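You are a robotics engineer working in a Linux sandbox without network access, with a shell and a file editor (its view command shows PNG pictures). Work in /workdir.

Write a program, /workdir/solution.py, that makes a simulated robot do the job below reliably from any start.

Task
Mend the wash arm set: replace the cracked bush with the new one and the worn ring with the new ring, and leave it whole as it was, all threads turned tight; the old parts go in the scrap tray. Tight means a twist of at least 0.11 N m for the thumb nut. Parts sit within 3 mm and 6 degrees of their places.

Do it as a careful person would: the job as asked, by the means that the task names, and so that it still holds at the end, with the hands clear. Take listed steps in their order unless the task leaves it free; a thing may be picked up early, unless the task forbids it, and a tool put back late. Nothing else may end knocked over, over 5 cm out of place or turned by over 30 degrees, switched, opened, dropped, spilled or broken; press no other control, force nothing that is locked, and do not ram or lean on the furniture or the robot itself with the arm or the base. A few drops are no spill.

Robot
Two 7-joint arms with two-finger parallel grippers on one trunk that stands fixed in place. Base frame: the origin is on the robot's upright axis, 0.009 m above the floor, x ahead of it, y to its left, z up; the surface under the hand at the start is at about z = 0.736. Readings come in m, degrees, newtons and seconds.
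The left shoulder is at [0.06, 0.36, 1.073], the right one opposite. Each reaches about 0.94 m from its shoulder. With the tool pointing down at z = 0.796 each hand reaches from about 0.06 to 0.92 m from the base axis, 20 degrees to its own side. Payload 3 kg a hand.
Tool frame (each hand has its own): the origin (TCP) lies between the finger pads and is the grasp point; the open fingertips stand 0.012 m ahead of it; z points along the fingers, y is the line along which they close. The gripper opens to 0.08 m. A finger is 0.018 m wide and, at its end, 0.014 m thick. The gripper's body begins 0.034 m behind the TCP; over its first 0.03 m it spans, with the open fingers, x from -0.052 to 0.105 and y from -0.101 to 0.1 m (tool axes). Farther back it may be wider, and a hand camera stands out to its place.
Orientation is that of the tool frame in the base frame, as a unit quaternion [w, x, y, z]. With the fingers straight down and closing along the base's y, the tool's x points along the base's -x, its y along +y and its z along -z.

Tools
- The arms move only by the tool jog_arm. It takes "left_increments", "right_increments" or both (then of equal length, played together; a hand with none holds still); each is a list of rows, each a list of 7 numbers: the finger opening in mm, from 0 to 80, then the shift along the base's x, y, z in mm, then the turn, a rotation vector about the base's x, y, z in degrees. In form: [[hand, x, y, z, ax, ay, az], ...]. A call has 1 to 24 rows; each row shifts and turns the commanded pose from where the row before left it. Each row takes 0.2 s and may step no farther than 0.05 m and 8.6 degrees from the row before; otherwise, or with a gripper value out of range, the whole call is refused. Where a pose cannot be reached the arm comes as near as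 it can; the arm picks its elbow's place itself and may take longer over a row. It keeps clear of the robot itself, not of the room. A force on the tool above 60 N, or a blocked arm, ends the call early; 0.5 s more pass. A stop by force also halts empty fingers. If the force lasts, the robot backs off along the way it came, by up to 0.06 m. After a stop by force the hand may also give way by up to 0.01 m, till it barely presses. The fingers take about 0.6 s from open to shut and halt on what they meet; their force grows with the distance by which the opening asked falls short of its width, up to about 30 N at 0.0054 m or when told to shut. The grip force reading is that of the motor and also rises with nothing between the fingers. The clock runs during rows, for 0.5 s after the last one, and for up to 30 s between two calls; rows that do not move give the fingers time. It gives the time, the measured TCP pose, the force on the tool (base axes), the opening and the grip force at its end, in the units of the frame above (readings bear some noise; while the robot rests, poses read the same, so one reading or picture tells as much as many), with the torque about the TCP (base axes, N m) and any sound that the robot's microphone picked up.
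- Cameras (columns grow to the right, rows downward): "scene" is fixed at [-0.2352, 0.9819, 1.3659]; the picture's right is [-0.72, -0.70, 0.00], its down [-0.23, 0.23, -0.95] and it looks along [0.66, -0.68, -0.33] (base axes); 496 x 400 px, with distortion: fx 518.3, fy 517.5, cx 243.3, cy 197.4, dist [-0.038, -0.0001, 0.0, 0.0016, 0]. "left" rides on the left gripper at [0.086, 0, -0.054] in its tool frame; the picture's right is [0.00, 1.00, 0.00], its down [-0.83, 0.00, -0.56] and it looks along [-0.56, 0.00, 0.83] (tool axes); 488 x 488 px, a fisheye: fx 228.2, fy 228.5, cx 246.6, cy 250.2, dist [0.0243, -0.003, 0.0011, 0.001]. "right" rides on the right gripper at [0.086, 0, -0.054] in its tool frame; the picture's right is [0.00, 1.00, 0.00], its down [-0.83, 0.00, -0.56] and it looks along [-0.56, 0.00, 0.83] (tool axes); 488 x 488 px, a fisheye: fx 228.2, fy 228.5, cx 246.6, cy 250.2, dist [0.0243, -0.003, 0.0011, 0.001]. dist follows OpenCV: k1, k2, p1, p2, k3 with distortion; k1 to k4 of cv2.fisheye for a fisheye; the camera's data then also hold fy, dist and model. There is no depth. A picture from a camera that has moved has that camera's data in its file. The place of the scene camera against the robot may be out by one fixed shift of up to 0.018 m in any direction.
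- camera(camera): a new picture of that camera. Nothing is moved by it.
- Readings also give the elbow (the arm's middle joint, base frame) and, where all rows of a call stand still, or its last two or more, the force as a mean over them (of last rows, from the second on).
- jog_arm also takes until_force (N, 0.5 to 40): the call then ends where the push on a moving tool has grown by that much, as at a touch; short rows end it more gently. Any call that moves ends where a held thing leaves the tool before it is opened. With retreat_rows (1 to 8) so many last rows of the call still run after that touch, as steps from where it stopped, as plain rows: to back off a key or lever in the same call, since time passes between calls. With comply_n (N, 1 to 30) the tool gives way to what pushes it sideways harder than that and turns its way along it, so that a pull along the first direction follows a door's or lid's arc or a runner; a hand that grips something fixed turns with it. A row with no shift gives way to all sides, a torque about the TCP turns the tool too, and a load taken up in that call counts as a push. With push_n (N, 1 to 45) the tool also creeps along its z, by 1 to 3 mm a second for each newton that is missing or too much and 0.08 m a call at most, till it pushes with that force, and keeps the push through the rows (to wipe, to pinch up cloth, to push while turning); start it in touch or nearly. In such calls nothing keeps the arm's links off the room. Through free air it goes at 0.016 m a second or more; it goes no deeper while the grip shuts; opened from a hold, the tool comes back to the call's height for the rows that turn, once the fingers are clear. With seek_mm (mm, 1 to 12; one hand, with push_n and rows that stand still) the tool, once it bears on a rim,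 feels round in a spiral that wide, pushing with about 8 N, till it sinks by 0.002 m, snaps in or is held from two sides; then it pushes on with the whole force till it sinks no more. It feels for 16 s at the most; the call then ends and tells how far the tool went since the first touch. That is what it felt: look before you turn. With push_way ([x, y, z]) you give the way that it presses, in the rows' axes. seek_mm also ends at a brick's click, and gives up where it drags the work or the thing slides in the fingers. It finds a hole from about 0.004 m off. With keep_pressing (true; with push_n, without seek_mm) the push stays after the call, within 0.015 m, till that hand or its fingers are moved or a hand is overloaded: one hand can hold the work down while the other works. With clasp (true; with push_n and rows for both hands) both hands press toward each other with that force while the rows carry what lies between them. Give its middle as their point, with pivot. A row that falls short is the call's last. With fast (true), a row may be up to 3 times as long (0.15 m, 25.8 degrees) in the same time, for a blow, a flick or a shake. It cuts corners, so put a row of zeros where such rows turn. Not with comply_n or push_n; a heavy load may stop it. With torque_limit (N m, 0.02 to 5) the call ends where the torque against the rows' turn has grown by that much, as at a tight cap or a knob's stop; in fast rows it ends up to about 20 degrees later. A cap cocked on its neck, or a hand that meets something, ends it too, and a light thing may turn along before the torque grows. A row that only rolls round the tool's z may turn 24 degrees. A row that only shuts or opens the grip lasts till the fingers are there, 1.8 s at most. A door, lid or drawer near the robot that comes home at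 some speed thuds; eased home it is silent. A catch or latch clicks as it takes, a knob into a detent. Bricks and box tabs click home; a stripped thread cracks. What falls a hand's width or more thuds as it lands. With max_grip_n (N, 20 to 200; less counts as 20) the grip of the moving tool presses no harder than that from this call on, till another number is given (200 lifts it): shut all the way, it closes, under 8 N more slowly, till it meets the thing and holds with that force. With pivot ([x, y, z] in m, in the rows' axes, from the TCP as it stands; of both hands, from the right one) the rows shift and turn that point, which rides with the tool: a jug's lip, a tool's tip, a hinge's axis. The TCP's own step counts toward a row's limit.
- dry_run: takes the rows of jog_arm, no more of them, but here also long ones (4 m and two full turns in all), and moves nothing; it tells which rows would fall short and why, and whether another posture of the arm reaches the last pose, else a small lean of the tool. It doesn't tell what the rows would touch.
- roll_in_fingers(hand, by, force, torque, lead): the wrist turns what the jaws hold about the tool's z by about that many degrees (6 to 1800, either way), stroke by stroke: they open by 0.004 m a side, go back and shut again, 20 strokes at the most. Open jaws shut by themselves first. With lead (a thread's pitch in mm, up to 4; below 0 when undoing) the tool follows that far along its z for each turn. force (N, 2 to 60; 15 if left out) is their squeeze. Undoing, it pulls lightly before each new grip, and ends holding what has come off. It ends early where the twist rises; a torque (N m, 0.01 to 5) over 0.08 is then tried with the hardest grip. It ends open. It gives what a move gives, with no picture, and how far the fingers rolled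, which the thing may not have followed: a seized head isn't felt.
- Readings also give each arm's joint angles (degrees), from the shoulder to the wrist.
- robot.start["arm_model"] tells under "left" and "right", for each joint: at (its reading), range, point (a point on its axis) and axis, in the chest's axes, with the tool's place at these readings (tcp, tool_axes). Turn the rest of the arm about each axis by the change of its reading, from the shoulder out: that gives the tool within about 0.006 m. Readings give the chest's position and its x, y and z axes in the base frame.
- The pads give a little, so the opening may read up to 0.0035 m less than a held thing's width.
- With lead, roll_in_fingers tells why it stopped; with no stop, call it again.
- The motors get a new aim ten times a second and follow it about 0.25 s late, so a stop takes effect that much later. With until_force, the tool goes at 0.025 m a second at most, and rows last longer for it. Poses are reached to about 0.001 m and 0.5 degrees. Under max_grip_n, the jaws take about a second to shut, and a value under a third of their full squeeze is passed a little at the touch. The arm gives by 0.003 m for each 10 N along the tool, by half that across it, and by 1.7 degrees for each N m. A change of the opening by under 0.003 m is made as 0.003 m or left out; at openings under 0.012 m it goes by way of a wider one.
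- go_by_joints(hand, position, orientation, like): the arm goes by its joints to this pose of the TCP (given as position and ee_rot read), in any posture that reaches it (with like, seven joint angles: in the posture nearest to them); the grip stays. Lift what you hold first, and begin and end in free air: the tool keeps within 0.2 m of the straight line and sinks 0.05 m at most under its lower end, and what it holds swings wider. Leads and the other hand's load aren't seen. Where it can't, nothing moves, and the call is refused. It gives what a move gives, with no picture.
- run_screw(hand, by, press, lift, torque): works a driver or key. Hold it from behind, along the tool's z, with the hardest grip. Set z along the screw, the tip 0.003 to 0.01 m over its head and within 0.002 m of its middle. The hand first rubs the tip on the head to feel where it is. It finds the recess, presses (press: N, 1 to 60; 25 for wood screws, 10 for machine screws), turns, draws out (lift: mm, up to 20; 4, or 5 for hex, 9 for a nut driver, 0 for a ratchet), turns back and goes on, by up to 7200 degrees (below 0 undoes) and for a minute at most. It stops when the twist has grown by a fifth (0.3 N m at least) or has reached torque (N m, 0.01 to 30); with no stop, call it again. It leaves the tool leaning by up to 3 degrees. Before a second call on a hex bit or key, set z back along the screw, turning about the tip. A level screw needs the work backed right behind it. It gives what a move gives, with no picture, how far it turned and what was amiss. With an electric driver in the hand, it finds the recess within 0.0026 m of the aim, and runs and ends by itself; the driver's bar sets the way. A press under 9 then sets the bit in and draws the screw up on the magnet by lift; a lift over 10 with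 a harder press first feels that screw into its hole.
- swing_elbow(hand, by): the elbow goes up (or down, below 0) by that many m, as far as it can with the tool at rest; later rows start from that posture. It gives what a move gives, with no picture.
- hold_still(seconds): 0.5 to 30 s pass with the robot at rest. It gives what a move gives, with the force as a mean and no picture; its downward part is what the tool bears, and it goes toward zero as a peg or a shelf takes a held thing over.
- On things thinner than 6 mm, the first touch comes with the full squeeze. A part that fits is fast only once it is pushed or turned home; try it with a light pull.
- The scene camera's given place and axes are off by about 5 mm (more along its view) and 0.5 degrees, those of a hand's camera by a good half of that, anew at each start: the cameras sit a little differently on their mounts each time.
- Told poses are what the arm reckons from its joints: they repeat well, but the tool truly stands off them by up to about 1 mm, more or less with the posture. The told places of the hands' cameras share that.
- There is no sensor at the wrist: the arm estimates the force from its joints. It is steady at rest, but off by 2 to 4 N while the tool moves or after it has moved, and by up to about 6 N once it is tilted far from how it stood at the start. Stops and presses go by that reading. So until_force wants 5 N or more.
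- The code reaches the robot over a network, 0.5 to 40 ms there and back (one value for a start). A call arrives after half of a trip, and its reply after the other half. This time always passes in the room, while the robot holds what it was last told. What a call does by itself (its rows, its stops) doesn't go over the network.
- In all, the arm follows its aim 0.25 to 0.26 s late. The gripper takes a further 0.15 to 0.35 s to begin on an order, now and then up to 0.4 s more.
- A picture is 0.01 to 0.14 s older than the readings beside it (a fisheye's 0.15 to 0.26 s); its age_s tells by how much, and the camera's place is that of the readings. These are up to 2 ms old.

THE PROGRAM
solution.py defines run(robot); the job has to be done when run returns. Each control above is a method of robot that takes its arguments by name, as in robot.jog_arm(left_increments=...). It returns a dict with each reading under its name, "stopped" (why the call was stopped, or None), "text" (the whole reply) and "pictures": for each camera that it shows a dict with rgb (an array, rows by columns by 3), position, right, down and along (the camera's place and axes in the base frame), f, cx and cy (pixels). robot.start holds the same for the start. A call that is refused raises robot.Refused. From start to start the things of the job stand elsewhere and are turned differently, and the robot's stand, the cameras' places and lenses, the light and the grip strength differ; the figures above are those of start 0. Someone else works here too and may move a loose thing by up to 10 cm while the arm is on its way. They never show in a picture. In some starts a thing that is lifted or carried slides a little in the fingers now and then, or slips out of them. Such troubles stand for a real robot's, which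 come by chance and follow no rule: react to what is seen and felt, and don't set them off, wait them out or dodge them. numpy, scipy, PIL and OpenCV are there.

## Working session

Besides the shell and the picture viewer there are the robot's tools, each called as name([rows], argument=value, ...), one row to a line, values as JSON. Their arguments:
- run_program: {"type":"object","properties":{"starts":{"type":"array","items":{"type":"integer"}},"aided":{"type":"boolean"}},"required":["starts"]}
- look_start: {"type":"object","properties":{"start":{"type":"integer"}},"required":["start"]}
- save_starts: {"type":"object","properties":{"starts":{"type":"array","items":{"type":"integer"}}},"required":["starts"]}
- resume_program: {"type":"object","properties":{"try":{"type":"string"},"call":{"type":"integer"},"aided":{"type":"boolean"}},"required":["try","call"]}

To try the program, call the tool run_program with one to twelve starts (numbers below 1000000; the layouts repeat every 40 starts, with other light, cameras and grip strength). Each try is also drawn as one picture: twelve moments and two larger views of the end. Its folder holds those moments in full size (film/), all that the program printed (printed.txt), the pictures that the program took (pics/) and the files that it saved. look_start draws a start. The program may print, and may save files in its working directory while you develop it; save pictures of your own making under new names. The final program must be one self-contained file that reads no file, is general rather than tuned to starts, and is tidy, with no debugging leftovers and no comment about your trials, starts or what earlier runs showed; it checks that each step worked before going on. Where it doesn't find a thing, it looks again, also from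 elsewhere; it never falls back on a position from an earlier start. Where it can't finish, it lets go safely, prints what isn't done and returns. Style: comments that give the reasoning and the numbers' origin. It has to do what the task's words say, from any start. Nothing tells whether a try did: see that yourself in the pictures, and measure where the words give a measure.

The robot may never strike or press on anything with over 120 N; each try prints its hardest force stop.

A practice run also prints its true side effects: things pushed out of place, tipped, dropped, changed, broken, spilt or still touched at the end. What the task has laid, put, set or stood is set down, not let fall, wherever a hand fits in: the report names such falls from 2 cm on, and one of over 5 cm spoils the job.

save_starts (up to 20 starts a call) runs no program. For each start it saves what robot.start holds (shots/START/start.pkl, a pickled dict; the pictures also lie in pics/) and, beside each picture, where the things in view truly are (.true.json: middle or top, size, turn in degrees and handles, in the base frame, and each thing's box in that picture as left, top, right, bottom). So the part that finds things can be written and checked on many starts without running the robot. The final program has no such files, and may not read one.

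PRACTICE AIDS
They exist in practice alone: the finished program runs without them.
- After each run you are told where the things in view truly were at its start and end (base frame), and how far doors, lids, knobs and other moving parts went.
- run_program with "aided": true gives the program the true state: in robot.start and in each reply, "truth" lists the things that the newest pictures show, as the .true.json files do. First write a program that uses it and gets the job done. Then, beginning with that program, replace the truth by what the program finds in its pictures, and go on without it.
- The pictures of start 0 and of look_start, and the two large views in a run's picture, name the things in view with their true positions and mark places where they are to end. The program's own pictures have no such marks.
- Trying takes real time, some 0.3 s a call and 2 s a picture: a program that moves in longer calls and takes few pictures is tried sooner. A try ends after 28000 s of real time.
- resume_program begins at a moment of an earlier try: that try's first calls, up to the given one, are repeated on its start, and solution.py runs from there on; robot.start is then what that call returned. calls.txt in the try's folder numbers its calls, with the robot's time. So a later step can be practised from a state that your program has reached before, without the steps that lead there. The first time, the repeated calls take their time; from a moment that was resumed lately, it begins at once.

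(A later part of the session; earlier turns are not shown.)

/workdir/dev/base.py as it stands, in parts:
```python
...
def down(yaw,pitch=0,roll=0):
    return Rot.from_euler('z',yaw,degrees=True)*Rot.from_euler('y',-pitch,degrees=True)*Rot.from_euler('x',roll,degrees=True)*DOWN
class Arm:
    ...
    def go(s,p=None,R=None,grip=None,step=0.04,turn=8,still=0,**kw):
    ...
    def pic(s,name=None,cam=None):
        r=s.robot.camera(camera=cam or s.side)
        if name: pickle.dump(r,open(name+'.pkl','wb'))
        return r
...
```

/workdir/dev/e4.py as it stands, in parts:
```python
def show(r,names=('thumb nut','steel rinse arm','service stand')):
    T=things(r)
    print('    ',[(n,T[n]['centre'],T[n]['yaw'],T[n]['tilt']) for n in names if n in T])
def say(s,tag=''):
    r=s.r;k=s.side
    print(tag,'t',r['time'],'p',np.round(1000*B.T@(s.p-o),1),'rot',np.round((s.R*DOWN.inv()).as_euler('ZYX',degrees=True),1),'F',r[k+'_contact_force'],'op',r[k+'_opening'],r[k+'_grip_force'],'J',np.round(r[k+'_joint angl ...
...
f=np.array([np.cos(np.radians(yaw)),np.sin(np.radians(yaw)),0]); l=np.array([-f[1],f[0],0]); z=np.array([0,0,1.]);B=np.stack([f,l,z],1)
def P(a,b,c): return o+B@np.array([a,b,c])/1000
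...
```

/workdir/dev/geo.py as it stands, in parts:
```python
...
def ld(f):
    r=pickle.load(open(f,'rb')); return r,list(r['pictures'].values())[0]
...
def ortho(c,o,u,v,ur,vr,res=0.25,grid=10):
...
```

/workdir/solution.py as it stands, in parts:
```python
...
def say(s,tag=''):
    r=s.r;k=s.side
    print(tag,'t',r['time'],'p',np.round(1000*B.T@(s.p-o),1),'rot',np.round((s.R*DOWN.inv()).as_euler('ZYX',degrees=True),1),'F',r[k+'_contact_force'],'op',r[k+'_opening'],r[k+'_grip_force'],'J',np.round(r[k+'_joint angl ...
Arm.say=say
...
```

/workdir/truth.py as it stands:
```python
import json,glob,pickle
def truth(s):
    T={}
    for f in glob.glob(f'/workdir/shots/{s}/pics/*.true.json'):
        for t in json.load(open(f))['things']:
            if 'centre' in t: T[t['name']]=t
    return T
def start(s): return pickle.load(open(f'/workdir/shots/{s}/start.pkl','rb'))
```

View /workdir/pics/a.png

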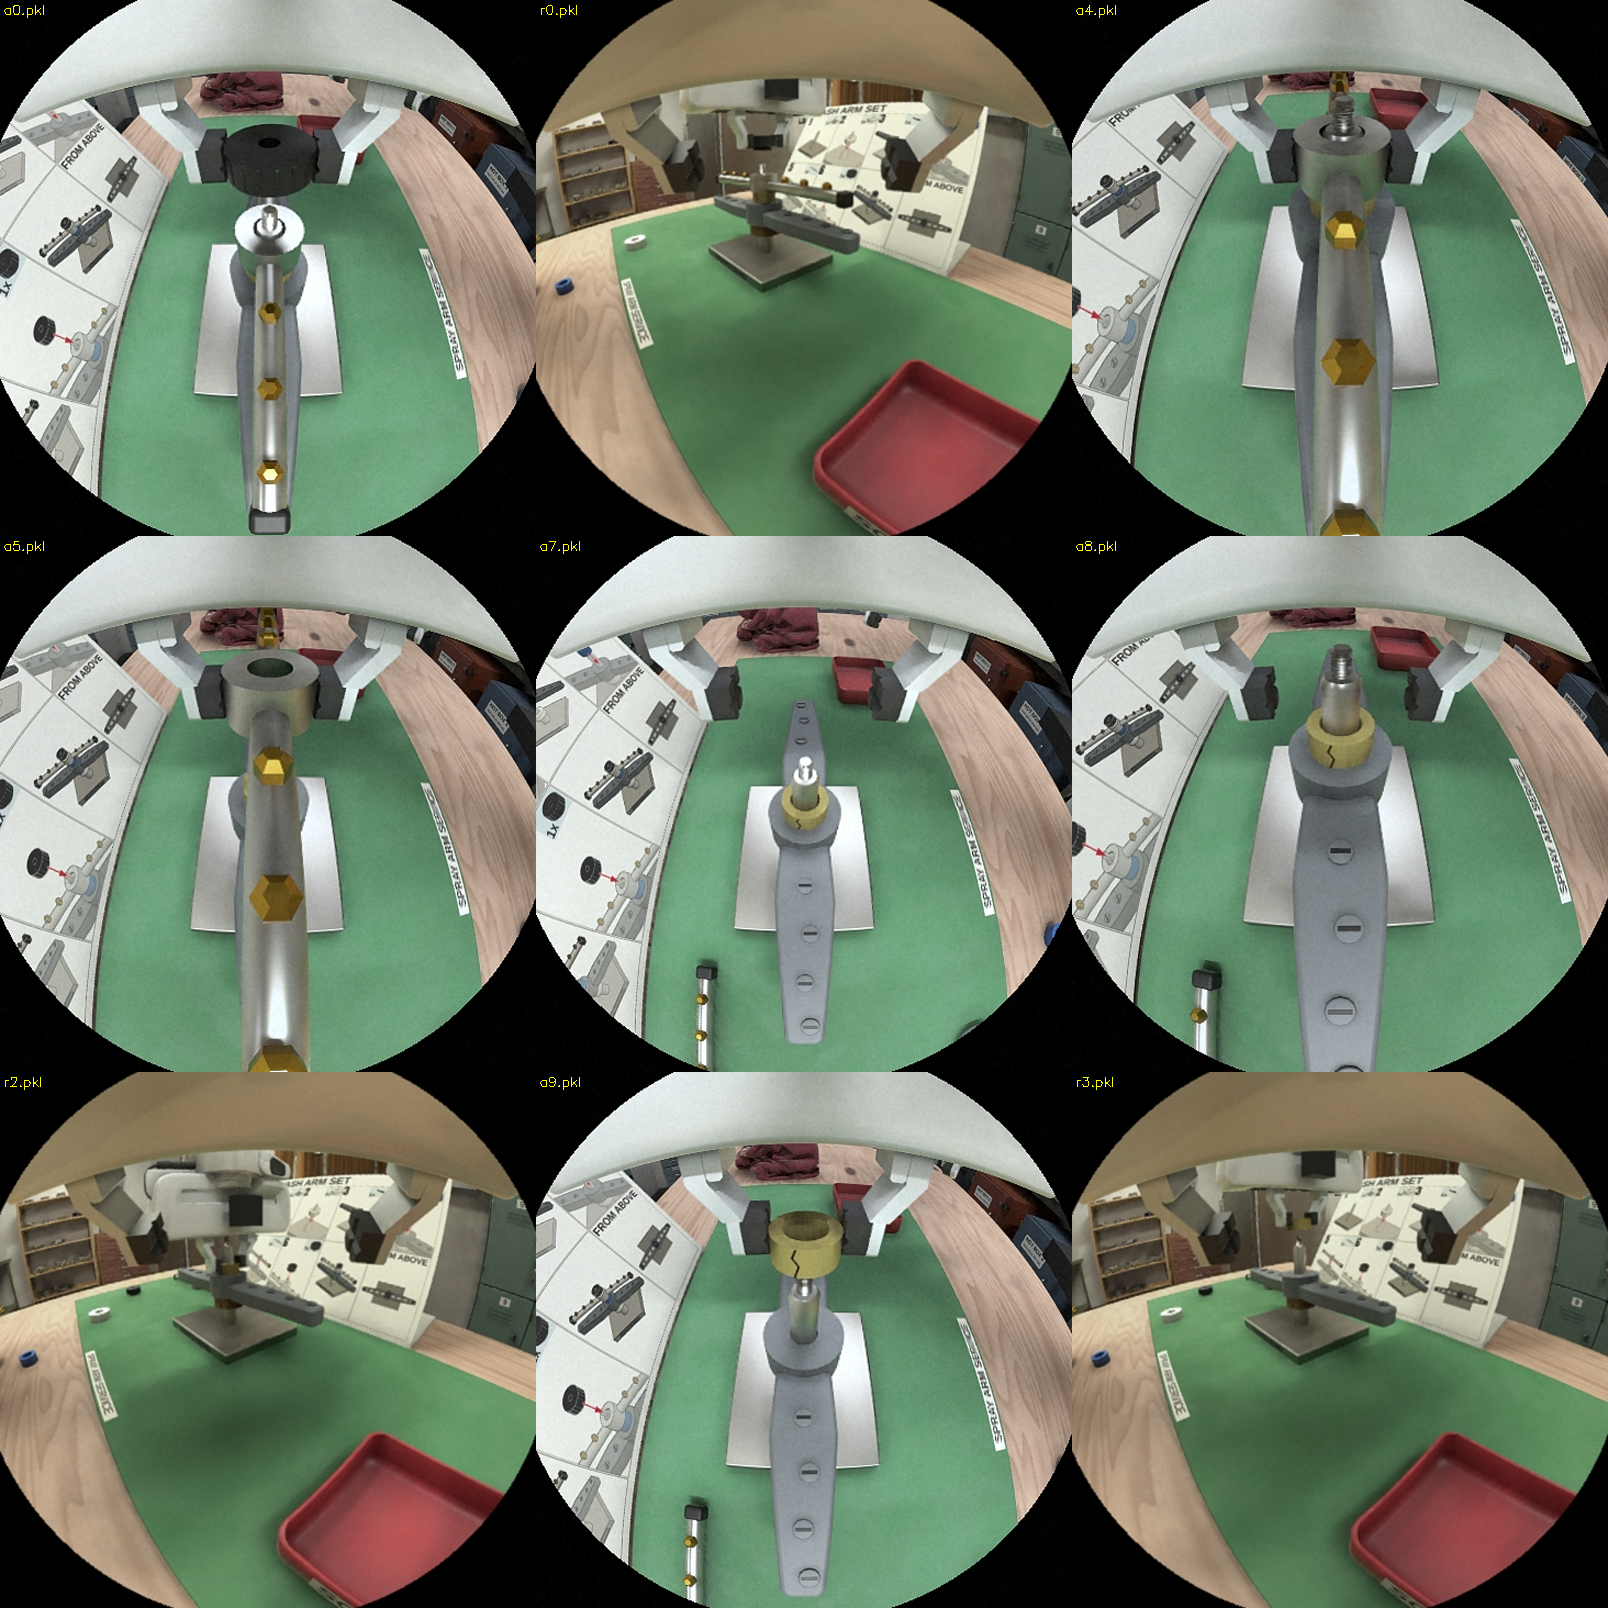

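```bash
cd /workdir/dev; python3 -c "
from geo import *;from mont import mont
a=np.radians(12);f=np.array([np.cos(a),np.sin(a),0]);l=np.array([-f[1],f[0],0]);z=np.array([0,0,1.])
o=np.array([0.771,0.030,0.742]);ims=[]
r,c=ld('../runs/006_start0/a8.pkl'); ims.append(ortho(c,o,-f,z,(-25,25),(85,145),0.11,5))
r,c=ld('../runs/006_start0/a4.pkl'); ims.append(ortho(c,o+0.1215*z,-f,-l,(-25,25),(-30,30),0.11,5))
r,c=ld('../runs/006_start0/a9.pkl'); ims.append(ortho(c,o+0.1575*z,-f,-l,(-25,25),(-30,30),0.11,5))
ims2=[ortho(c,o+0.0755*z,-l,f,(-160,40),(-30,30),200/1365,5)[:,:1365]]
Image.fromarray(np.vstack([np.hstack(ims)]+ims2)).save('../pics/b.png')
"
cd ..; sed -n '1,/^def P/p' dev/e4.py > dev/base2.py
cat > dev/e5.py <<'E'
W=['grey wash arm','service stand']
def run(robot):
    L=Arm(robot,'left');Rr=Arm(robot,'right')
    D=down(yaw-90)
    L.go(P(-110,-120,160),D);L.go(P(-110,-120,30),D);L.go(P(-110,-120,10),D,until_force=6);L.go(grip=60,still=3);L.go(P(-110,-120,160),D)
    L.go(P(0,-45,160),D);L.go(P(0,-45,68),D,until_force=6);L.say('at blade');L.pic('a0');Rr.pic('r0')
    L.go(grip=0);L.say('grip');show(L.pic('a1'),W)
    L.go(P(0,-45,160),D,until_force=15);L.say('lift');show(L.pic('a2'),W);Rr.pic('r1')
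    L.go(P(-50,-45,160),D);L.pic('a3');L.go(P(0,-45,160),D);show(L.pic(),W)
    for d in (0,1.5,3):
        L.go(P(d,-45,150),D);L.go(P(d,-45,110),D,until_force=6);L.say(f'ins {d}');show(L.pic(),W);L.go(P(d,-45,150),D)
    L.go(P(0,-45,160),D);L.go(P(-130,0,160),D);L.go(P(-130,10,25),D);L.go(P(-130,10,5),D,until_force=6);L.say('down');L.go(grip=62,still=3);L.go(P(-130,10,180),D);show(L.pic('a4'),W)
    T=down(-200,-48)
    L.go(P(-60,20,180),down(-140));L.go(P(-60,30,160),T);L.say('tilt');L.pic('a5')
    L.go(P(0,0,150),T);L.say();L.pic('a6')
    L.go(P(0,0,55),T,until_force=6);L.say('at bush');L.pic('a7');Rr.pic('r2');L.pic('s0','scene')
    L.go(grip=0);L.say('grip')
    L.go(P(0,0,160),T,until_force=20);L.say('lift');show(L.pic('a8'),['cracked bush','service stand'])
    for d in (0,1.5,3):
        L.go(P(d,0,152),T);L.go(P(d,0,115),T,until_force=6);L.say(f'ins {d}');show(L.pic(f'b{d}'),['cracked bush']);L.go(P(d,0,152),T)
E
cat dev/base.py dev/base2.py dev/e5.py > solution.py
```

```text
(no output)
```

View /workdir/pics/b.png

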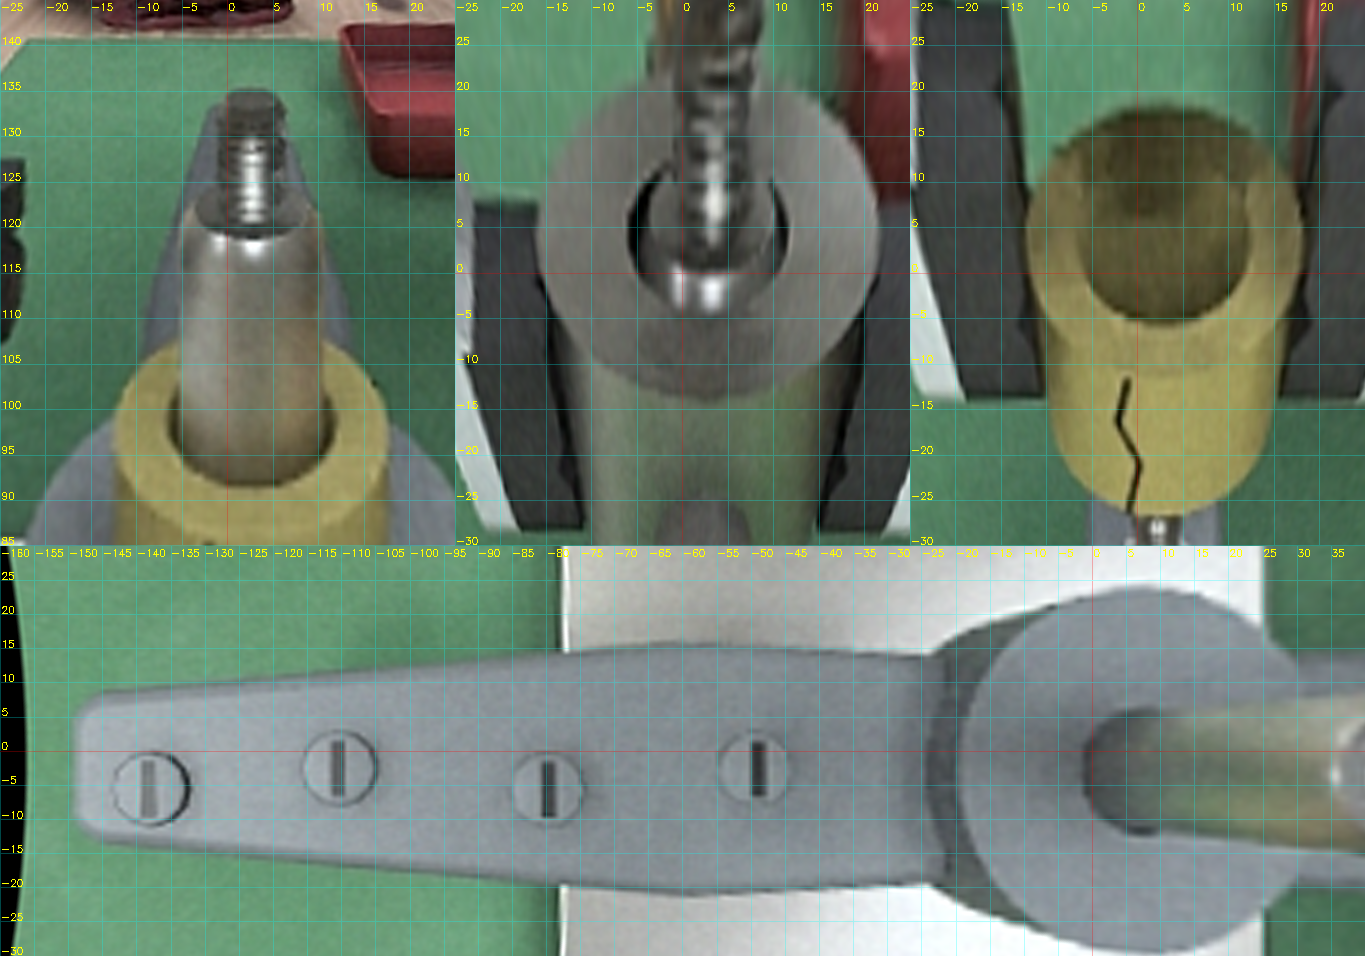

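resume_program(try="006_start0", call=50, aided=true)

```text
start 0: the program ran to its end; ended at 332 s after 61 calls; force stops 1, the hardest at 61 N; side effects: sa wash is still touched; picture: runs/007_start0/film.png
truly, at the start (base frame, m): new bush middle [0.572, 0.203, 0.75], turned 152.0 degrees; grey wash arm middle [0.771, 0.03, 0.812], turned -78.0 degrees; new ring middle [0.453, 0.095, 0.743], turned 96.0 degrees; steel rinse arm middle [0.771, 0.03, 0.851], turned -78.0 degrees; thumb nut middle [0.771, 0.03, 0.872], turned -78.0 degrees; cracked bush middle [0.771, 0.03, 0.79], turned -78.0 degrees; worn ring middle [0.771, 0.03, 0.833], turned -78.0 degrees; scrap tray top [0.734, -0.295, 0.746], turned -78.0 degrees; service stand middle [0.771, 0.03, 0.809], turned -78.0 degrees; green kit board middle [0.742, 0.024, 0.739], turned -78.0 degrees; scrap tray middle [0.734, -0.295, 0.757], turned -78.0 degrees
truly, at the end (base frame, m): new bush middle [0.572, 0.203, 0.75], turned 152.0 degrees; grey wash arm middle [0.774, 0.03, 0.876], turned -65.0 degrees; new ring middle [0.453, 0.095, 0.743], turned 96.0 degrees; steel rinse arm middle [0.793, 0.268, 0.753], turned -77.0 degrees; thumb nut middle [0.645, 0.34, 0.751], turned 26.0 degrees; cracked bush middle [0.771, 0.03, 0.79], turned -59.0 degrees; worn ring middle [0.774, 0.03, 0.897], turned -60.0 degrees; scrap tray top [0.734, -0.295, 0.746], turned -78.0 degrees; service stand middle [0.771, 0.03, 0.809], turned -78.0 degrees; green kit board middle [0.742, 0.024, 0.739], turned -78.0 degrees; scrap tray middle [0.734, -0.295, 0.757], turned -78.0 degrees; wash arm leaflet middle [1.01, 0.082, 0.869], turned -78.0 degrees; red crew t-shirt middle [0.945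, -0.508, 0.78], its own corners (two of the hem, then the upper outer ends) [[0.855, -0.535, 0.739], [0.951, -0.488, 0.738], [0.893, -0.651, 0.748], [0.865, -0.464, 0.737]], the middle of its top edge [1.059, -0.516, 0.741], 12% lying open
'1, the hardest at 61 N'}
 t 311.0 p [ -0.3   0.3 148.4] rot [160.2  47.7   0.4] F [-1.6, -3.0, -0.1] op 0.0614 0.1 J [   1   50   23   86 -101    9  -94]  {'stops so far': '1, the hardest at 61 N'}
at bush t 314.5 p [ 0.4 -0.4 86.7] rot [159.9  48.2  -0. ] F [0.7, -0.4, 0.3] op 0.0614 0.1 J [   3   57   22   80 -115   10  -82] stopped in row 3 (left hand): the force on the tool changed by as much as was asked; the commanded pose now lies on the row's line, as far along as the tool got {'stops so far': '1, the hardest at 61 N', 'stopped in row 3 (left hand)': "the force on the tool changed by as much as was asked; the commanded pose now lies on the row's line, as far along as the tool got"}
grip t 320.1 p [-0.3 -0.5 87.9] rot [160.   47.9   0.3] F [-1.2, -2.5, 2.1] op 0.0503 29.3 J [   3   57   22   80 -113    9  -83]  {'stops so far': '1, the hardest at 61 N'}
lift t 323.4 p [  0.3   0.6 159.2] rot [160.1  47.9  -0. ] F [-0.5, -1.3, -3.7] op 0.0485 29.7 J [  2  48  22  87 -99   9 -95]  {'stops so far': '1, the hardest at 61 N'}
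     [('cracked bush', [0.771, 0.03, 0.79], -59.0, 0), ('service stand', [0.771, 0.03, 0.809], -78.0, 0)]
ins 0 t 326.1 p [ -0.3  -0.  115. ] rot [159.7  48.1  -0.6] F [-1.1, -1.5, -1.1] op 0.0485 30.0 J [   4   53   20   83 -109    9  -85]  {'stops so far': '1, the hardest at 61 N'}
     [('cracked bush', [0.771, 0.03, 0.79], -59.0, 0)]
ins 1.5 t 328.8 p [  1.2   0.6 150.8] rot [159.8  47.8   0.2] F [-2.9, -1.9, -0.8] op 0.0481 29.0 J [   3   49   20   86 -100    7  -94] stopped in row 1 (left hand): the force on the tool changed by as much as was asked; the commanded pose now lies on the row's line, as far along as the tool got {'stops so far': '1, the hardest at 61 N', 'stopped in row 1 (left hand)': "the force on the tool changed by as much as was asked; the commanded pose now lies on the row's line, as far along as the tool got"}
     [('cracked bush', [0.771, 0.03, 0.79], -59.0, 0)]
ins 3 t 331.3 p [  2.6  -0.3 152.7] rot [160.7  47.8   0.8] F [-2.4, -1.0, -0.9] op 0.0481 28.4 J [  3  49  20  86 -98   8 -94] stopped in row 1 (left hand): the force on the tool changed by as much as was asked; the commanded pose now lies on the row's line, as far along as the tool got {'stops so far': '1, the hardest at 61 N', 'stopped in row 1 (left hand)': "the force on the tool changed by as much as was asked; the commanded pose now lies on the row's line, as far along as the tool got"}
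     [('cracked bush', [0.771, 0.03, 0.79], -59.0, 0)]
```

```bash
cd /workdir; cut -c1-150 runs/007_start0/printed.txt | head -18; tail -6 runs/006_start0/calls.txt; head -3 runs/006_start0/calls.txt; sed -n 48,56p runs/007_start0/calls.txt
```

```text
at blade t 278.4 p [ -8.2 -47.1 105.1] rot [-77.7  -0.3  -0. ] F [-1.0, -1.1, -0.1] op 0.0599 0.1 J [ 14  86  67  24 -67  84 -41]  {'left hand out of 
grip t 279.8 p [ -8.2 -47.  105.2] rot [-77.7  -0.3   0.1] F [-0.9, -1.0, 0.0] op 0.0 23.6 J [ 14  86  67  24 -67  84 -41]  {'stops so far': '1, the h
     [('grey wash arm', [0.771, 0.03, 0.812], -50.0, 0), ('service stand', [0.771, 0.03, 0.809], -78.0, 0)]
lift t 281.9 p [ -4.5 -43.8 140.7] rot [-77.9  -0.4   0.2] F [-1.1, -0.7, -1.3] op 0.0 23.6 J [ 15  83  63  24 -62  86 -42]  {'left hand out of reach,
     [('grey wash arm', [0.771, 0.03, 0.812], -50.0, 0), ('service stand', [0.771, 0.03, 0.809], -78.0, 0)]
     [('grey wash arm', [0.771, 0.03, 0.812], -50.0, 0), ('service stand', [0.771, 0.03, 0.809], -78.0, 0)]
ins 0 t 287.2 p [ -5.2 -42.4 131.9] rot [-78.    0.1   0.1] F [0.3, -0.9, 0.1] op 0.0 24.0 J [ 15  81  53  26 -53  84 -42]  {'left hand out of reach, 
     [('grey wash arm', [0.771, 0.03, 0.812], -50.0, 0), ('service stand', [0.771, 0.03, 0.809], -78.0, 0)]
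ins 1.5 t 290.5 p [ -1.3 -42.3 121.6] rot [-77.8  -0.4   0.4] F [-0.5, -1.4, -0.5] op 0.0 23.5 J [ 17  80  43  27 -43  80 -43]  {'left hand out of rea
     [('grey wash arm', [0.771, 0.03, 0.812], -50.0, 0), ('service stand', [0.771, 0.03, 0.809], -78.0, 0)]
ins 3 t 293.4 p [ -1.7 -41.7 129.1] rot [-77.8  -0.4   0.3] F [-1.7, 2.0, -0.2] op 0.0 23.2 J [ 18  77  34  28 -34  79 -44]  {'left hand out of reach,
     [('grey wash arm', [0.771, 0.03, 0.812], -50.0, 0), ('service stand', [0.771, 0.03, 0.809], -78.0, 0)]
down t 301.1 p [-129.7   10.1   12.8] rot [-77.9   0.   -0.2] F [0.1, 0.6, 0.2] op 0.0 23.0 J [  7  54  27  92 -33  42 -28] stopped in row 1 (left han
     [('grey wash arm', [0.771, 0.03, 0.812], -67.0, 0), ('service stand', [0.771, 0.03, 0.809], -78.0, 0)]
tilt t 309.9 p [-61.1  30.2 160.8] rot [159.9  48.3  -0.2] F [-0.1, -0.9, -0.7] op 0.0614 0.1 J [  -3   39   27  101 -119   12  -74]  {'stops so far':
 t 311.0 p [ -0.3   0.3 148.4] rot [160.2  47.7   0.4] F [-1.6, -3.0, -0.1] op 0.0614 0.1 J [   1   50   23   86 -101    9  -94]  {'stops so far': '1,
at bush t 314.5 p [ 0.4 -0.4 86.7] rot [159.9  48.2  -0. ] F [0.7, -0.4, 0.3] op 0.0614 0.1 J [   3   57   22   80 -115   10  -82] stopped in row 3 (l
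grip t 320.1 p [-0.3 -0.5 87.9] rot [160.   47.9   0.3] F [-1.2, -2.5, 2.1] op 0.0503 29.3 J [   3   57   22   80 -113    9  -83]  {'stops so far': '1
59 272.5 s jog_arm
60 274.3 s jog_arm
61 274.3 s camera
62 277.2 s jog_arm
63 277.2 s camera
64 277.2 s camera
1 2.3 s jog_arm
2 4.8 s jog_arm
3 6.2 s jog_arm
48 261.3 s jog_arm
49 262.2 s jog_arm
50 264.1 s jog_arm
51 267.8 s jog_arm
52 269.1 s jog_arm
53 270.4 s jog_arm
54 272.7 s jog_arm
55 274.6 s jog_arm
56 276.0 s jog_arm
```

```bash
cd /workdir; cat > dev/kin.py <<'E'
import sys;sys.path.insert(0,'/workdir')
import numpy as np
from scipy.spatial.transform import Rotation as Rot
from truth import *
from base import down
class Kin:
    def __init__(s,st,side):
        m=st['arm_model'][side];s.at=np.radians(m['at']);s.rng=np.radians(m['range'])
        c=np.array(st['chest position'])
        s.pt=np.array(m['point'])+c;s.ax=np.array(m['axis']);s.ax/=np.linalg.norm(s.ax,axis=1)[:,None];s.tcp=np.array(m['tcp'])+c;s.R=np.array(m['tool_axes']).T
    def fk(s,q):
        R=np.eye(3);t=np.zeros(3);P=[];A=[]
        Q=Rot.from_rotvec(s.ax*(q-s.at)[:,None]).as_matrix()
        for i in range(7):
            P.append(R@s.pt[i]+t);A.append(R@s.ax[i])
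            t=t+R@(s.pt[i]-Q[i]@s.pt[i]);R=R@Q[i]
        return R@s.tcp+t,R@s.R,np.array(P),np.array(A)
    def ik(s,q,p,R,it=12):
        for _ in range(it):
            x,X,P,A=s.fk(q)
            e=np.r_[p-x,0.3*Rot.from_matrix(R@X.T).as_rotvec()]
            if np.linalg.norm(e)<1e-4:break
            J=np.vstack([np.cross(A,x-P).T,0.3*A.T])
            q=np.clip(q+J.T@np.linalg.solve(J@J.T+1e-4*np.eye(6),e),s.rng[:,0],s.rng[:,1]);q[3]=max(q[3],np.radians(26))
        return q,np.linalg.norm(e)
    def path(s,q,p,R):
        x,X,_,_=s.fk(q);X=Rot.from_matrix(X);w=(R*X.inv()).as_rotvec();n=int(max(np.linalg.norm(p-x)/0.03,np.linalg.norm(w)/0.1))+1
        E=0
        for i in range(1,n+1):
            q,e=s.ik(q,x+(p-x)*i/n,(Rot.from_rotvec(w*i/n)*X).as_matrix());E=max(E,e)
        return q,E
E
cd dev; cat > k1.py <<'E'
from kin import *
np.set_printoptions(suppress=True,linewidth=200)
for sn,side in ((0,'left'),(28,'left'),(1,'left'),(8,'left'),(9,'right'),(30,'right'),(23,'right')):
    st=start(sn);T=truth(sn);K=Kin(st,side);sg=1 if side=='left' else -1
    o=np.array(T['thumb nut']['centre'])-[0,0,.13];yaw=T['grey wash arm']['yaw']+90
    B=Rot.from_euler('z',yaw,degrees=True).as_matrix();P=lambda *a:o+B@np.array(a)/1000
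    q=K.at.copy();print(sn,side)
    for tag,p,R in [('nut',P(0,0,136),down(yaw-90*sg)),('up',P(0,0,165),down(yaw-90*sg)),('back',P(-150,0,180),down(-140*sg)),('tilt',P(-150,0,180),down(-200*sg,-25)),('tilt',P(-150,0,180),down(yaw-270*sg,-40)),('hub',P(0,0,170),down(yaw-270*sg,-40)),('hub',P(0,0,83),down(yaw-270*sg,-40)),('park',P(-120,-50,27),down(yaw-270*sg,-40)),('park',P(-300,-50,27),down(yaw-270*sg,-40)),('pick',P(-300,200,12),down(yaw-270*sg,-47)),('pick',P(0,200,16),down(yaw-270*sg,-47)),('bush',P(0,0,55),down(yaw-270*sg,-47)),('bush45',P(0,0,55),down(yaw-235*sg,-47))]:
        q,e=K.path(q,p,R);_,_,Pj,_=K.fk(q)
        print('  ',tag,np.round(np.degrees(q)),round(e*1000,1),'wrist',np.round(1000*B.T@(Pj[5]-o)))
E
python3 k1.py
cd ..; cat > dev/e5.py <<'E'
W=['grey wash arm','service stand']
def run(robot):
    L=Arm(robot,'left');Rr=Arm(robot,'right')
    D=down(yaw-90)
    Rr.go(P(-150,-300,150),down(60,30))
    L.go(P(-280,-50,160),D);L.go(P(-280,-50,30),D);L.go(P(-280,-50,5),D,until_force=6);L.go(grip=70,still=3);L.go(P(-280,-50,160),D)
    T=down(yaw-270,-40)
    L.go(P(-200,0,180),down(-140));L.go(P(-150,0,180),down(-200,-25));L.say();L.go(P(-150,0,180),T);L.say()
    L.go(P(0,5,170),T);L.pic('a0');L.go(P(0,5,83),T,until_force=6);L.say('at hub');L.pic('a1');Rr.pic('r0')
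    L.go(P(0,-8,83),T,until_force=6,step=.002);L.say('fwd touch');L.go(P(0,5,83),T)
    L.go(P(0,5,70),T,until_force=6,step=.002);L.say('down touch');L.go(P(0,5,83),T)
    L.go(grip=0);L.say('grip');show(L.pic('a2'),W)
    L.go(P(0,5,170),T,until_force=15);L.say('lift');show(L.pic('a3'),W);Rr.pic('r1')
    for d,e in ((0,0),(2,0),(0,2),(0,-2)):
        L.go(P(d,5+e,166),T);L.go(P(d,5+e,125),T,until_force=8);L.say(f'ins {d} {e}');show(L.pic(),W);L.go(P(d,5+e,166),T)
    L.go(P(0,0,175),T);L.go(P(-130,0,175),T);L.go(P(-130,10,40),T);L.go(P(-130,10,15),T,until_force=6);L.say('down');L.go(grip=70,still=3);L.go(P(-130,10,80),T);show(L.pic('a4'),W);L.go(P(-130,10,180),T)
    T=down(yaw-250,-47);u=np.array([-np.sin(np.radians(20)),np.cos(np.radians(20)),0])
    Q=lambda b,h,d=0:P(*(b*u+[d,0,h]))
    L.go(Q(4,160),T);L.say();L.pic('a6')
    L.go(Q(4,55),T,until_force=6);L.say('at bush');L.pic('a7');Rr.pic('r2');L.pic('s0','scene')
    L.go(Q(-10,55),T,until_force=6,step=.002);L.say('fwd touch');L.go(Q(4,55),T)
    L.go(Q(4,35),T,until_force=6,step=.002);L.say('down touch');L.go(Q(4,55),T)
    L.go(grip=0);L.say('grip')
    L.go(Q(4,160),T,until_force=20);L.say('lift');show(L.pic('a8'),['cracked bush','service stand'])
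    for d in (0,2,3.5):
        L.go(Q(4,153,d),T);L.pic(f'b{d}');L.go(Q(4,115,d),T,until_force=8);L.say(f'ins {d}');show(L.pic(),['cracked bush']);L.go(Q(4,153,d),T)
E
sed -i "s/r\['stopped'\] or ''/(r['stopped'] or '')[:60]/; s/'joints allow' not in a/'joints allow' not in a and 'stopped' not in a/" dev/base2.py
cat dev/base.py dev/base2.py dev/e5.py > solution.py
```

```text
0 left
   nut [ 16.  59.  15.  56. -14.  66. -48.] 0.1 wrist [-65.  59. 343.]
   up [ 16.  57.  16.  55. -14.  69. -48.] 0.0 wrist [-65.  59. 372.]
   back [  7.  34.  30.  98. -21.  54. -95.] 0.0 wrist [-198.   74.  387.]
   tilt [   2.   28.   31.  114.  -50.   22. -130.] 0.0 wrist [-233.  130.  343.]
   tilt [ -35.   60.   67.  115.  -48.   20. -208.] 0.0 wrist [-191.  193.  289.]
   hub [ -30.   95.   89.   80.  -73.   53. -209.] 33.5 wrist [-51. 188. 282.]
   hub [ -29.   99.   85.   77.  -76.   48. -209.] 50.3 wrist [-51. 187. 215.]
   park [ -29.   99.   73.   92.  -86.   35. -201.] 0.4 wrist [-152.  146.  133.]
   park [ -32.   92.   66.  115. -114.   30. -164.] 0.0 wrist [-276.  148.  131.]
   pick [ -64.   75.   47.  139. -111.    3. -184.] 0.1 wrist [-306.  411.   89.]
   pick [ -59.   99.   77.   96.  -71.   44. -209.] 138.4 wrist [-61. 404. 168.]
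   bush [ -30.   99.   82.   77.  -70.   40. -209.] 87.3 wrist [-52. 198. 194.]
   bush45 [ -25.   88.   63.   81. -107.   18. -150.] 0.1 wrist [-81. 192. 140.]
28 left
   nut [ 11.  67.  12.  40. -11.  74. -61.] 0.0 wrist [-77.  43. 343.]
   up [ 11.  66.  12.  37. -11.  78. -61.] 0.0 wrist [-77.  43. 372.]
   back [  -1.   32.   26.   97.  -17.   54. -109.] 0.1 wrist [-215.   59.  387.]
   tilt [ -11.   27.   31.  116.  -38.   18. -152.] 0.0 wrist [-264.  117.  335.]
   tilt [ -53.   85.   84.  108.  -66.   47. -209.] 24.7 wrist [-199.  189.  291.]
   hub [ -31.   99.  103.   67.  -77.   68. -209.] 103.6 wrist [-68. 178. 323.]
   hub [ -32.   99.   94.   66.  -73.   60. -209.] 131.6 wrist [-67. 176. 260.]
   park [ -40.   99.   77.   90.  -77.   43. -209.] 49.5 wrist [-170.  139.  155.]
   park [ -51.   93.   67.  121.  -98.   32. -190.] 0.0 wrist [-315.  149.  130.]
   pick [ -99.   99.   61.  139.  -84.   44. -209.] 119.9 wrist [-371.  397.  115.]
   pick [ -58.   99.   89.   79.  -66.   59. -209.] 220.4 wrist [-79. 389. 235.]
   bush [ -33.   99.   92.   67.  -67.   53. -209.] 166.5 wrist [-68. 188. 250.]
   bush45 [ -36.   98.   74.   77.  -92.   25. -182.] 1.1 wrist [-124.  171.  132.]
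1 left
   nut [  9.  33.  12. 101.  -9.  46. -62.] 0.0 wrist [-77.  42. 343.]
   up [  9.  31.  13. 101.  -8.  49. -62.] 0.0 wrist [-78.  41. 372.]
   back [   1.   10.   25.  131.   -6.   40. -109.] 0.0 wrist [-223.   49.  387.]
   tilt [  -2.    7.   23.  145.  -36.    4. -144.] 0.0 wrist [-270.  107.  337.]
   tilt [ -69.   80.   82.  136.  -68.   41. -209.] 18.7 wrist [-197.  190.  291.]
   hub [ -54.   99.   92.  105.  -75.   63. -209.] 61.6 wrist [-58. 185. 298.]
   hub [ -54.   99.   82.  103.  -76.   54. -209.] 84.5 wrist [-60. 185. 218.]
   park [ -57.   99.   69.  120.  -89.   40. -209.] 12.4 wrist [-166.  141.  137.]
   park [ -67.   94.   58.  145. -114.   35. -187.] 0.0 wrist [-310.  150.  129.]
   pick [-128.   99.   51.  154.  -87.   60. -209.] 209.3 wrist [-388.  379.  128.]
   pick [ -77.   99.   78.  105.  -69.   58. -209.] 219.6 wrist [-87. 402. 187.]
   bush [ -55.   99.   79.  103.  -72.   47. -209.] 118.0 wrist [-63. 202. 189.]
   bush45 [ -54.   94.   68.  108. -110.   24. -168.] 0.1 wrist [-106.  183.  133.]
8 left
   nut [  9.  66.  11.  42. -10.  72. -68.] 0.1 wrist [-82.  32. 343.]
   up [  9.  65.  11.  41. -10.  75. -68.] 0.1 wrist [-82.  32. 372.]
   back [  -3.   31.   23.  101.  -15.   52. -113.] 0.1 wrist [-225.   47.  387.]
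   tilt [ -13.   26.   29.  119.  -35.   15. -157.] 0.0 wrist [-282.   99.  333.]
   tilt [ -56.   99.   93.  106.  -75.   64. -209.] 57.8 wrist [-207.  185.  306.]
   hub [ -30.   99.  106.   62.  -76.   74. -209.] 151.3 wrist [-78. 169. 347.]
   hub [ -30.   99.   98.   61.  -72.   66. -209.] 181.9 wrist [-77. 168. 290.]
   park [ -44.   99.   79.   91.  -74.   48. -209.] 102.1 wrist [-179.  136.  178.]
   park [ -60.   97.   67.  125.  -92.   38. -207.] 0.0 wrist [-340.  143.  135.]
   pick [-103.   99.   65.  132.  -78.   56. -209.] 200.1 wrist [-392.  400.  136.]
   pick [ -51.   99.   97.   66.  -65.   69. -209.] 282.7 wrist [-91. 375. 288.]
   bush [ -33.   99.   97.   62.  -66.   61. -209.] 215.2 wrist [-79. 181. 285.]
   bush45 [ -38.   99.   74.   77.  -81.   27. -200.] 3.3 wrist [-143.  154.  136.]
9 right
   nut [ 17.  67.  13.  41. -12.  73. -52.] 0.1 wrist [-70. -54. 343.]
   up [ 17.  65.  13.  39. -12.  76. -52.] 0.1 wrist [-70. -54. 372.]
   back [   7.   35.   27.   94.  -19.   55. -100.] 0.0 wrist [-204.  -70.  387.]
   tilt [   1.   29.   29.  112.  -45.   21. -138.] 0.0 wrist [-243. -128.  340.]
   tilt [ -39.   66.   70.  111.  -51.   27. -209.] 5.5 wrist [-194. -191.  290.]
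   hub [ -28.   99.   97.   73.  -78.   61. -209.] 53.9 wrist [ -56. -185.  298.]
   hub [ -27.   99.   88.   70.  -74.   52. -209.] 80.2 wrist [ -57. -183.  232.]
   park [ -46.   99.   73.  102.  -83.   39. -209.] 9.4 wrist [-165. -241.  138.]
   park [ -54.   92.   64.  128. -109.   31. -180.] 0.0 wrist [-300. -250.  129.]
   pick [ -10.   99.   68.   87. -103.   21. -174.] 0.8 wrist [-290.  -11.   90.]
   pick [-164.  -50.  164.   97.   85.   22. -209.] 609.9 wrist [-105. -305.  201.]
   bush [-126.  -99.   72.   82.  164.  108. -209.] 376.3 wrist [ -80. -197.  396.]
   bush45 [-110.  -99.   81.   94.  163.   83. -209.] 330.5 wrist [-151. -134.  346.]
30 right
   nut [  5.  46.  11.  77.  -9.  58. -59.] 0.0 wrist [-76. -45. 343.]
   up [  5.  44.  11.  76.  -9.  61. -59.] 0.0 wrist [-76. -45. 372.]
   back [  -5.   21.   26.  113.  -12.   49. -112.] 0.0 wrist [-217.  -57.  387.]
   tilt [ -15.   17.   31.  130.  -30.   12. -159.] 0.0 wrist [-268. -115.  333.]
   tilt [ -63.   77.   82.  122.  -63.   40. -209.] 14.5 wrist [-196. -191.  290.]
   hub [ -47.   99.   97.   88.  -76.   65. -209.] 65.6 wrist [ -59. -183.  304.]
   hub [ -47.   99.   88.   86.  -75.   56. -209.] 88.5 wrist [ -61. -183.  229.]
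   park [ -67.   99.   74.  114.  -82.   46. -209.] 52.4 wrist [-174. -239.  147.]
   park [ -81.   93.   63.  142. -102.   38. -199.] 0.0 wrist [-328. -247.  132.]
   pick [ -35.   99.   67.  110. -112.   25. -173.] 0.2 wrist [-290.  -11.   89.]
   pick [ -13.   99.   90.   53.  -66.   44. -209.] 159.6 wrist [-58.  12. 216.]
   bush [ -49.   99.   85.   87.  -70.   49. -209.] 120.1 wrist [ -62. -196.  206.]
   bush45 [ -49.   93.   70.   94. -102.   24. -170.] 0.1 wrist [-108. -181.  133.]
23 right
   nut [ 14.  40.  15.  88. -12.  53. -56.] 0.0 wrist [-73. -49. 343.]
   up [ 13.  38.  15.  88. -11.  56. -57.] 0.0 wrist [-73. -49. 372.]
   back [   4.   17.   29.  120.  -11.   46. -100.] 0.0 wrist [-216.  -59.  387.]
   tilt [   2.   12.   27.  135.  -41.   13. -134.] 0.0 wrist [-259. -112.  342.]
   tilt [ -55.   70.   80.  129.  -60.   33. -209.] 9.1 wrist [-195. -191.  290.]
   hub [ -42.   99.   94.   97.  -77.   62. -209.] 46.5 wrist [ -55. -186.  294.]
   hub [ -42.   99.   85.   95.  -76.   54. -209.] 68.1 wrist [ -57. -186.  216.]
   park [ -60.   99.   71.  120.  -85.   44. -209.] 35.7 wrist [-171. -239.  141.]
   park [ -72.   93.   60.  147. -108.   37. -195.] 0.0 wrist [-323. -248.  131.]
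   pick [ -25.   99.   66.  114. -120.   26. -166.] 0.2 wrist [-278.  -10.   91.]
   pick [  -9.   99.   83.   66.  -67.   38. -209.] 113.3 wrist [-50.   6. 181.]
   bush [ -43.   99.   81.   95.  -72.   46. -209.] 100.0 wrist [ -59. -200.  188.]
   bush45 [ -41.   91.   69.  101. -110.   23. -162.] 0.1 wrist [ -97. -186.  135.]
```

```bash
cd /workdir; cat > dev/e5.py <<'E'
W=['grey wash arm']
def run(robot):
    L=Arm(robot,'left');Rr=Arm(robot,'right')
    D=down(yaw-90)
    Rr.go(P(-150,-300,150),down(60,30))
    L.go(P(-280,-50,160),D);L.go(P(-280,-50,30),D);L.go(P(-280,-50,5),D,until_force=6);L.go(grip=60,still=3);L.go(P(-280,-50,160),D)
    s=69
    L.go(P(0,s,160),D);L.pic('a0');L.go(P(0,s,100),D);L.go(P(0,s,69),D,until_force=6);L.say('at blade');L.pic('a1');Rr.pic('r0')
    L.go(P(0,40,69),D,until_force=6,step=.003);L.say('fwd touch');L.go(P(0,s,69),D)
    L.go(grip=0);L.say('grip');show(L.pic('a2'),W)
    L.go(P(0,s,160),D,until_force=15);L.say('lift');show(L.pic('a3'),W);Rr.pic('r1')
    for d,e in ((0,0),(1.5,0),(0,1.5),(0,-1.5),(3,0)):
        L.go(P(d,s+e,150),D);L.go(P(d,s+e,95),D,until_force=8);L.say(f'ins {d} {e}');show(L.pic(),W);L.go(P(d,s+e,150),D,until_force=15);L.say('out');show(L.pic(),W)
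    L.go(P(0,s,170),D);L.go(P(-130,s,170),D);L.go(P(-130,s,30),D);L.go(P(-130,s,10),D,until_force=6);L.say('down');L.go(grip=70,still=3);L.go(P(-130,s,80),D);show(L.pic('a4'),W);L.go(P(-130,10,180),D)
    L.go(P(-100,0,180),down(-200));
    T=down(-203,-47);u=np.array([-np.cos(np.radians(35)),np.sin(np.radians(35)),0])
    Q=lambda b,h,d=0:P(*(b*u+[d,0,h]))
    L.go(Q(4,160),T);L.say();L.pic('a6')
    L.go(Q(4,55),T,until_force=6);L.say('at bush');L.pic('a7');Rr.pic('r2');L.pic('s0','scene')
    L.go(Q(-10,55),T,until_force=6,step=.002);L.say('fwd touch');L.go(Q(4,55),T)
    L.go(Q(4,35),T,until_force=6,step=.002);L.say('down touch');L.go(Q(4,55),T)
    L.go(grip=0);L.say('grip')
    L.go(Q(4,160),T,until_force=20);L.say('lift');show(L.pic('a8'),['cracked bush','service stand'])
    for d in (0,2,3.5):
        L.go(Q(4,153,d),T);L.pic(f'b{d}');L.go(Q(4,115,d),T,until_force=8);L.say(f'ins {d}');show(L.pic(),['cracked bush']);L.go(Q(4,153,d),T)
E
cat dev/base.py dev/base2.py dev/e5.py > solution.py
```

```text
(no output)
```

resume_program(try="006_start0", call=62, aided=true)

```text
start 0: the program ran to its end; ended at 379 s after 81 calls; force stops 1, the hardest at 68 N; side effects: sa stand was pushed out of place; picture: runs/008_start0/film.png
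truly, at the start (base frame, m): new bush middle [0.572, 0.203, 0.75], turned 152.0 degrees; grey wash arm middle [0.771, 0.03, 0.812], turned -78.0 degrees; new ring middle [0.453, 0.095, 0.743], turned 96.0 degrees; steel rinse arm middle [0.771, 0.03, 0.851], turned -78.0 degrees; thumb nut middle [0.771, 0.03, 0.872], turned -78.0 degrees; cracked bush middle [0.771, 0.03, 0.79], turned -78.0 degrees; worn ring middle [0.771, 0.03, 0.833], turned -78.0 degrees; scrap tray top [0.734, -0.295, 0.746], turned -78.0 degrees; service stand middle [0.771, 0.03, 0.809], turned -78.0 degrees; green kit board middle [0.742, 0.024, 0.739], turned -78.0 degrees; scrap tray middle [0.734, -0.295, 0.757], turned -78.0 degrees
truly, at the end (base frame, m): new bush middle [0.572, 0.203, 0.75], turned 152.0 degrees; grey wash arm middle [0.518, -0.086, 0.806], turned -77.0 degrees; new ring middle [0.453, 0.095, 0.743], turned 96.0 degrees; steel rinse arm middle [0.793, 0.268, 0.753], turned -77.0 degrees; thumb nut middle [0.645, 0.34, 0.751], turned 26.0 degrees; cracked bush middle [0.518, -0.086, 0.784], turned -77.0 degrees; worn ring middle [0.518, -0.086, 0.827], turned -77.0 degrees; scrap tray top [0.734, -0.295, 0.746], turned -78.0 degrees; scrap tray middle [0.734, -0.295, 0.757], turned -78.0 degrees; green kit board middle [0.742, 0.024, 0.739], turned -78.0 degrees; wash arm leaflet middle [1.01, 0.082, 0.869], turned -78.0 degrees; service stand middle [0.518, -0.085, 0.803], turned -77.0 degrees; red crew t-shirt middle [0.945, -0.508, 0.78], its own corners (two of the hem, then the upper outer ends) [[0.855, -0.535, 0.739], [0.951, -0.488, 0.738], [0.893, -0.651, 0.748], [0.865, -0.464, 0.737]], the middle of its top edge [1.059, -0.516, 0.741], 12% lying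 open
)]
ins 3 0 t 331.5 p [ 2.8 69.  94.8] rot [-78.    0.2   0.1] F [1.3, -1.2, -0.7] op 0.0 23.1 J [ 11  53  13  74 -13  55 -51]  {'stops so far': '2, the hardest at 68 N'}
     [('grey wash arm', [0.518, -0.086, 0.806], -77.0, 0)]
out t 334.2 p [  3.5  69.1 150.6] rot [-78.    0.   -0.2] F [-0.1, 0.3, -2.0] op 0.0 23.3 J [ 11  48  14  74 -12  60 -52]  {'stops so far': '2, the hardest at 68 N'}
     [('grey wash arm', [0.518, -0.086, 0.806], -77.0, 0)]
down t 339.1 p [-131.2   68.8   12.6] rot [-78.1   0.2   0. ] F [-0.4, -1.0, 1.2] op 0.0 23.6 J [ 15  45  12 104 -16  33 -40]  {'stops so far': '2, the hardest at 68 N'}
     [('grey wash arm', [0.518, -0.086, 0.806], -77.0, 0)]
 t 349.3 p [ -4.2   2.1 160.5] rot [157.2  47.    0.1] F [1.0, -2.2, -0.3] op 0.0703 0.1 J [  23   45   -7   90  -72   -7 -108]  {'stops so far': '2, the hardest at 68 N'}
at bush t 354.0 p [-2.9  2.3 54.4] rot [157.1  46.9   0. ] F [0.0, -2.8, -0.4] op 0.0703 0.0 J [ 43  66 -37  81 -59 -24 -96]  {'stops so far': '2, the hardest at 68 N'}
fwd touch t 356.0 p [ 8.  -6.1 55.2] rot [157.1  46.9   0. ] F [-0.3, -1.5, -0.9] op 0.0703 0.1 J [ 37  65 -29  76 -66 -19 -95]  {'stops so far': '2, the hardest at 68 N'}
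down touch t 359.4 p [-4.3  1.5 35.1] rot [157.3  46.9   0.1] F [-1.4, -3.0, -0.3] op 0.0703 0.0 J [ 44  70 -39  80 -55 -25 -96]  {'stops so far': '2, the hardest at 68 N'}
grip t 361.8 p [-3.1  2.9 54.7] rot [157.   47.1  -0.2] F [-1.5, -2.0, -0.1] op 0.0 21.9 J [ 44  67 -38  81 -58 -24 -96]  {'stops so far': '2, the hardest at 68 N'}
lift t 366.5 p [ -3.4   2.1 160.5] rot [157.   47.1  -0.2] F [1.1, -0.8, -0.5] op 0.0 21.7 J [  22   46   -6   89  -76   -6 -104]  {'stops so far': '2, the hardest at 68 N'}
     [('cracked bush', [0.518, -0.086, 0.784], -77.0, 0), ('service stand', [0.518, -0.085, 0.803], -77.0, 0)]
ins 0 t 369.3 p [ -3.1   3.2 115.2] rot [157.1  47.2  -0.1] F [0.2, -0.5, 0.5] op 0.0 21.7 J [ 37  55 -28  84 -73 -18 -92]  {'stops so far': '2, the hardest at 68 N'}
     [('cracked bush', [0.518, -0.086, 0.784], -77.0, 0)]
ins 2 t 374.3 p [ -0.1   3.  115.9] rot [156.8  47.1  -0. ] F [-1.0, -1.3, -0.6] op 0.0 21.2 J [ 35  55 -25  82 -77 -17 -91]  {'stops so far': '2, the hardest at 68 N'}
     [('cracked bush', [0.518, -0.086, 0.784], -77.0, 0)]
ins 3.5 t 378.2 p [  0.3   1.7 114.7] rot [157.3  46.9   0.2] F [-0.9, -1.7, -1.0] op 0.0 22.0 J [ 33  54 -22  82 -80 -15 -90]  {'stops so far': '2, the hardest at 68 N'}
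     [('cracked bush', [0.518, -0.086, 0.784], -77.0, 0)]
```

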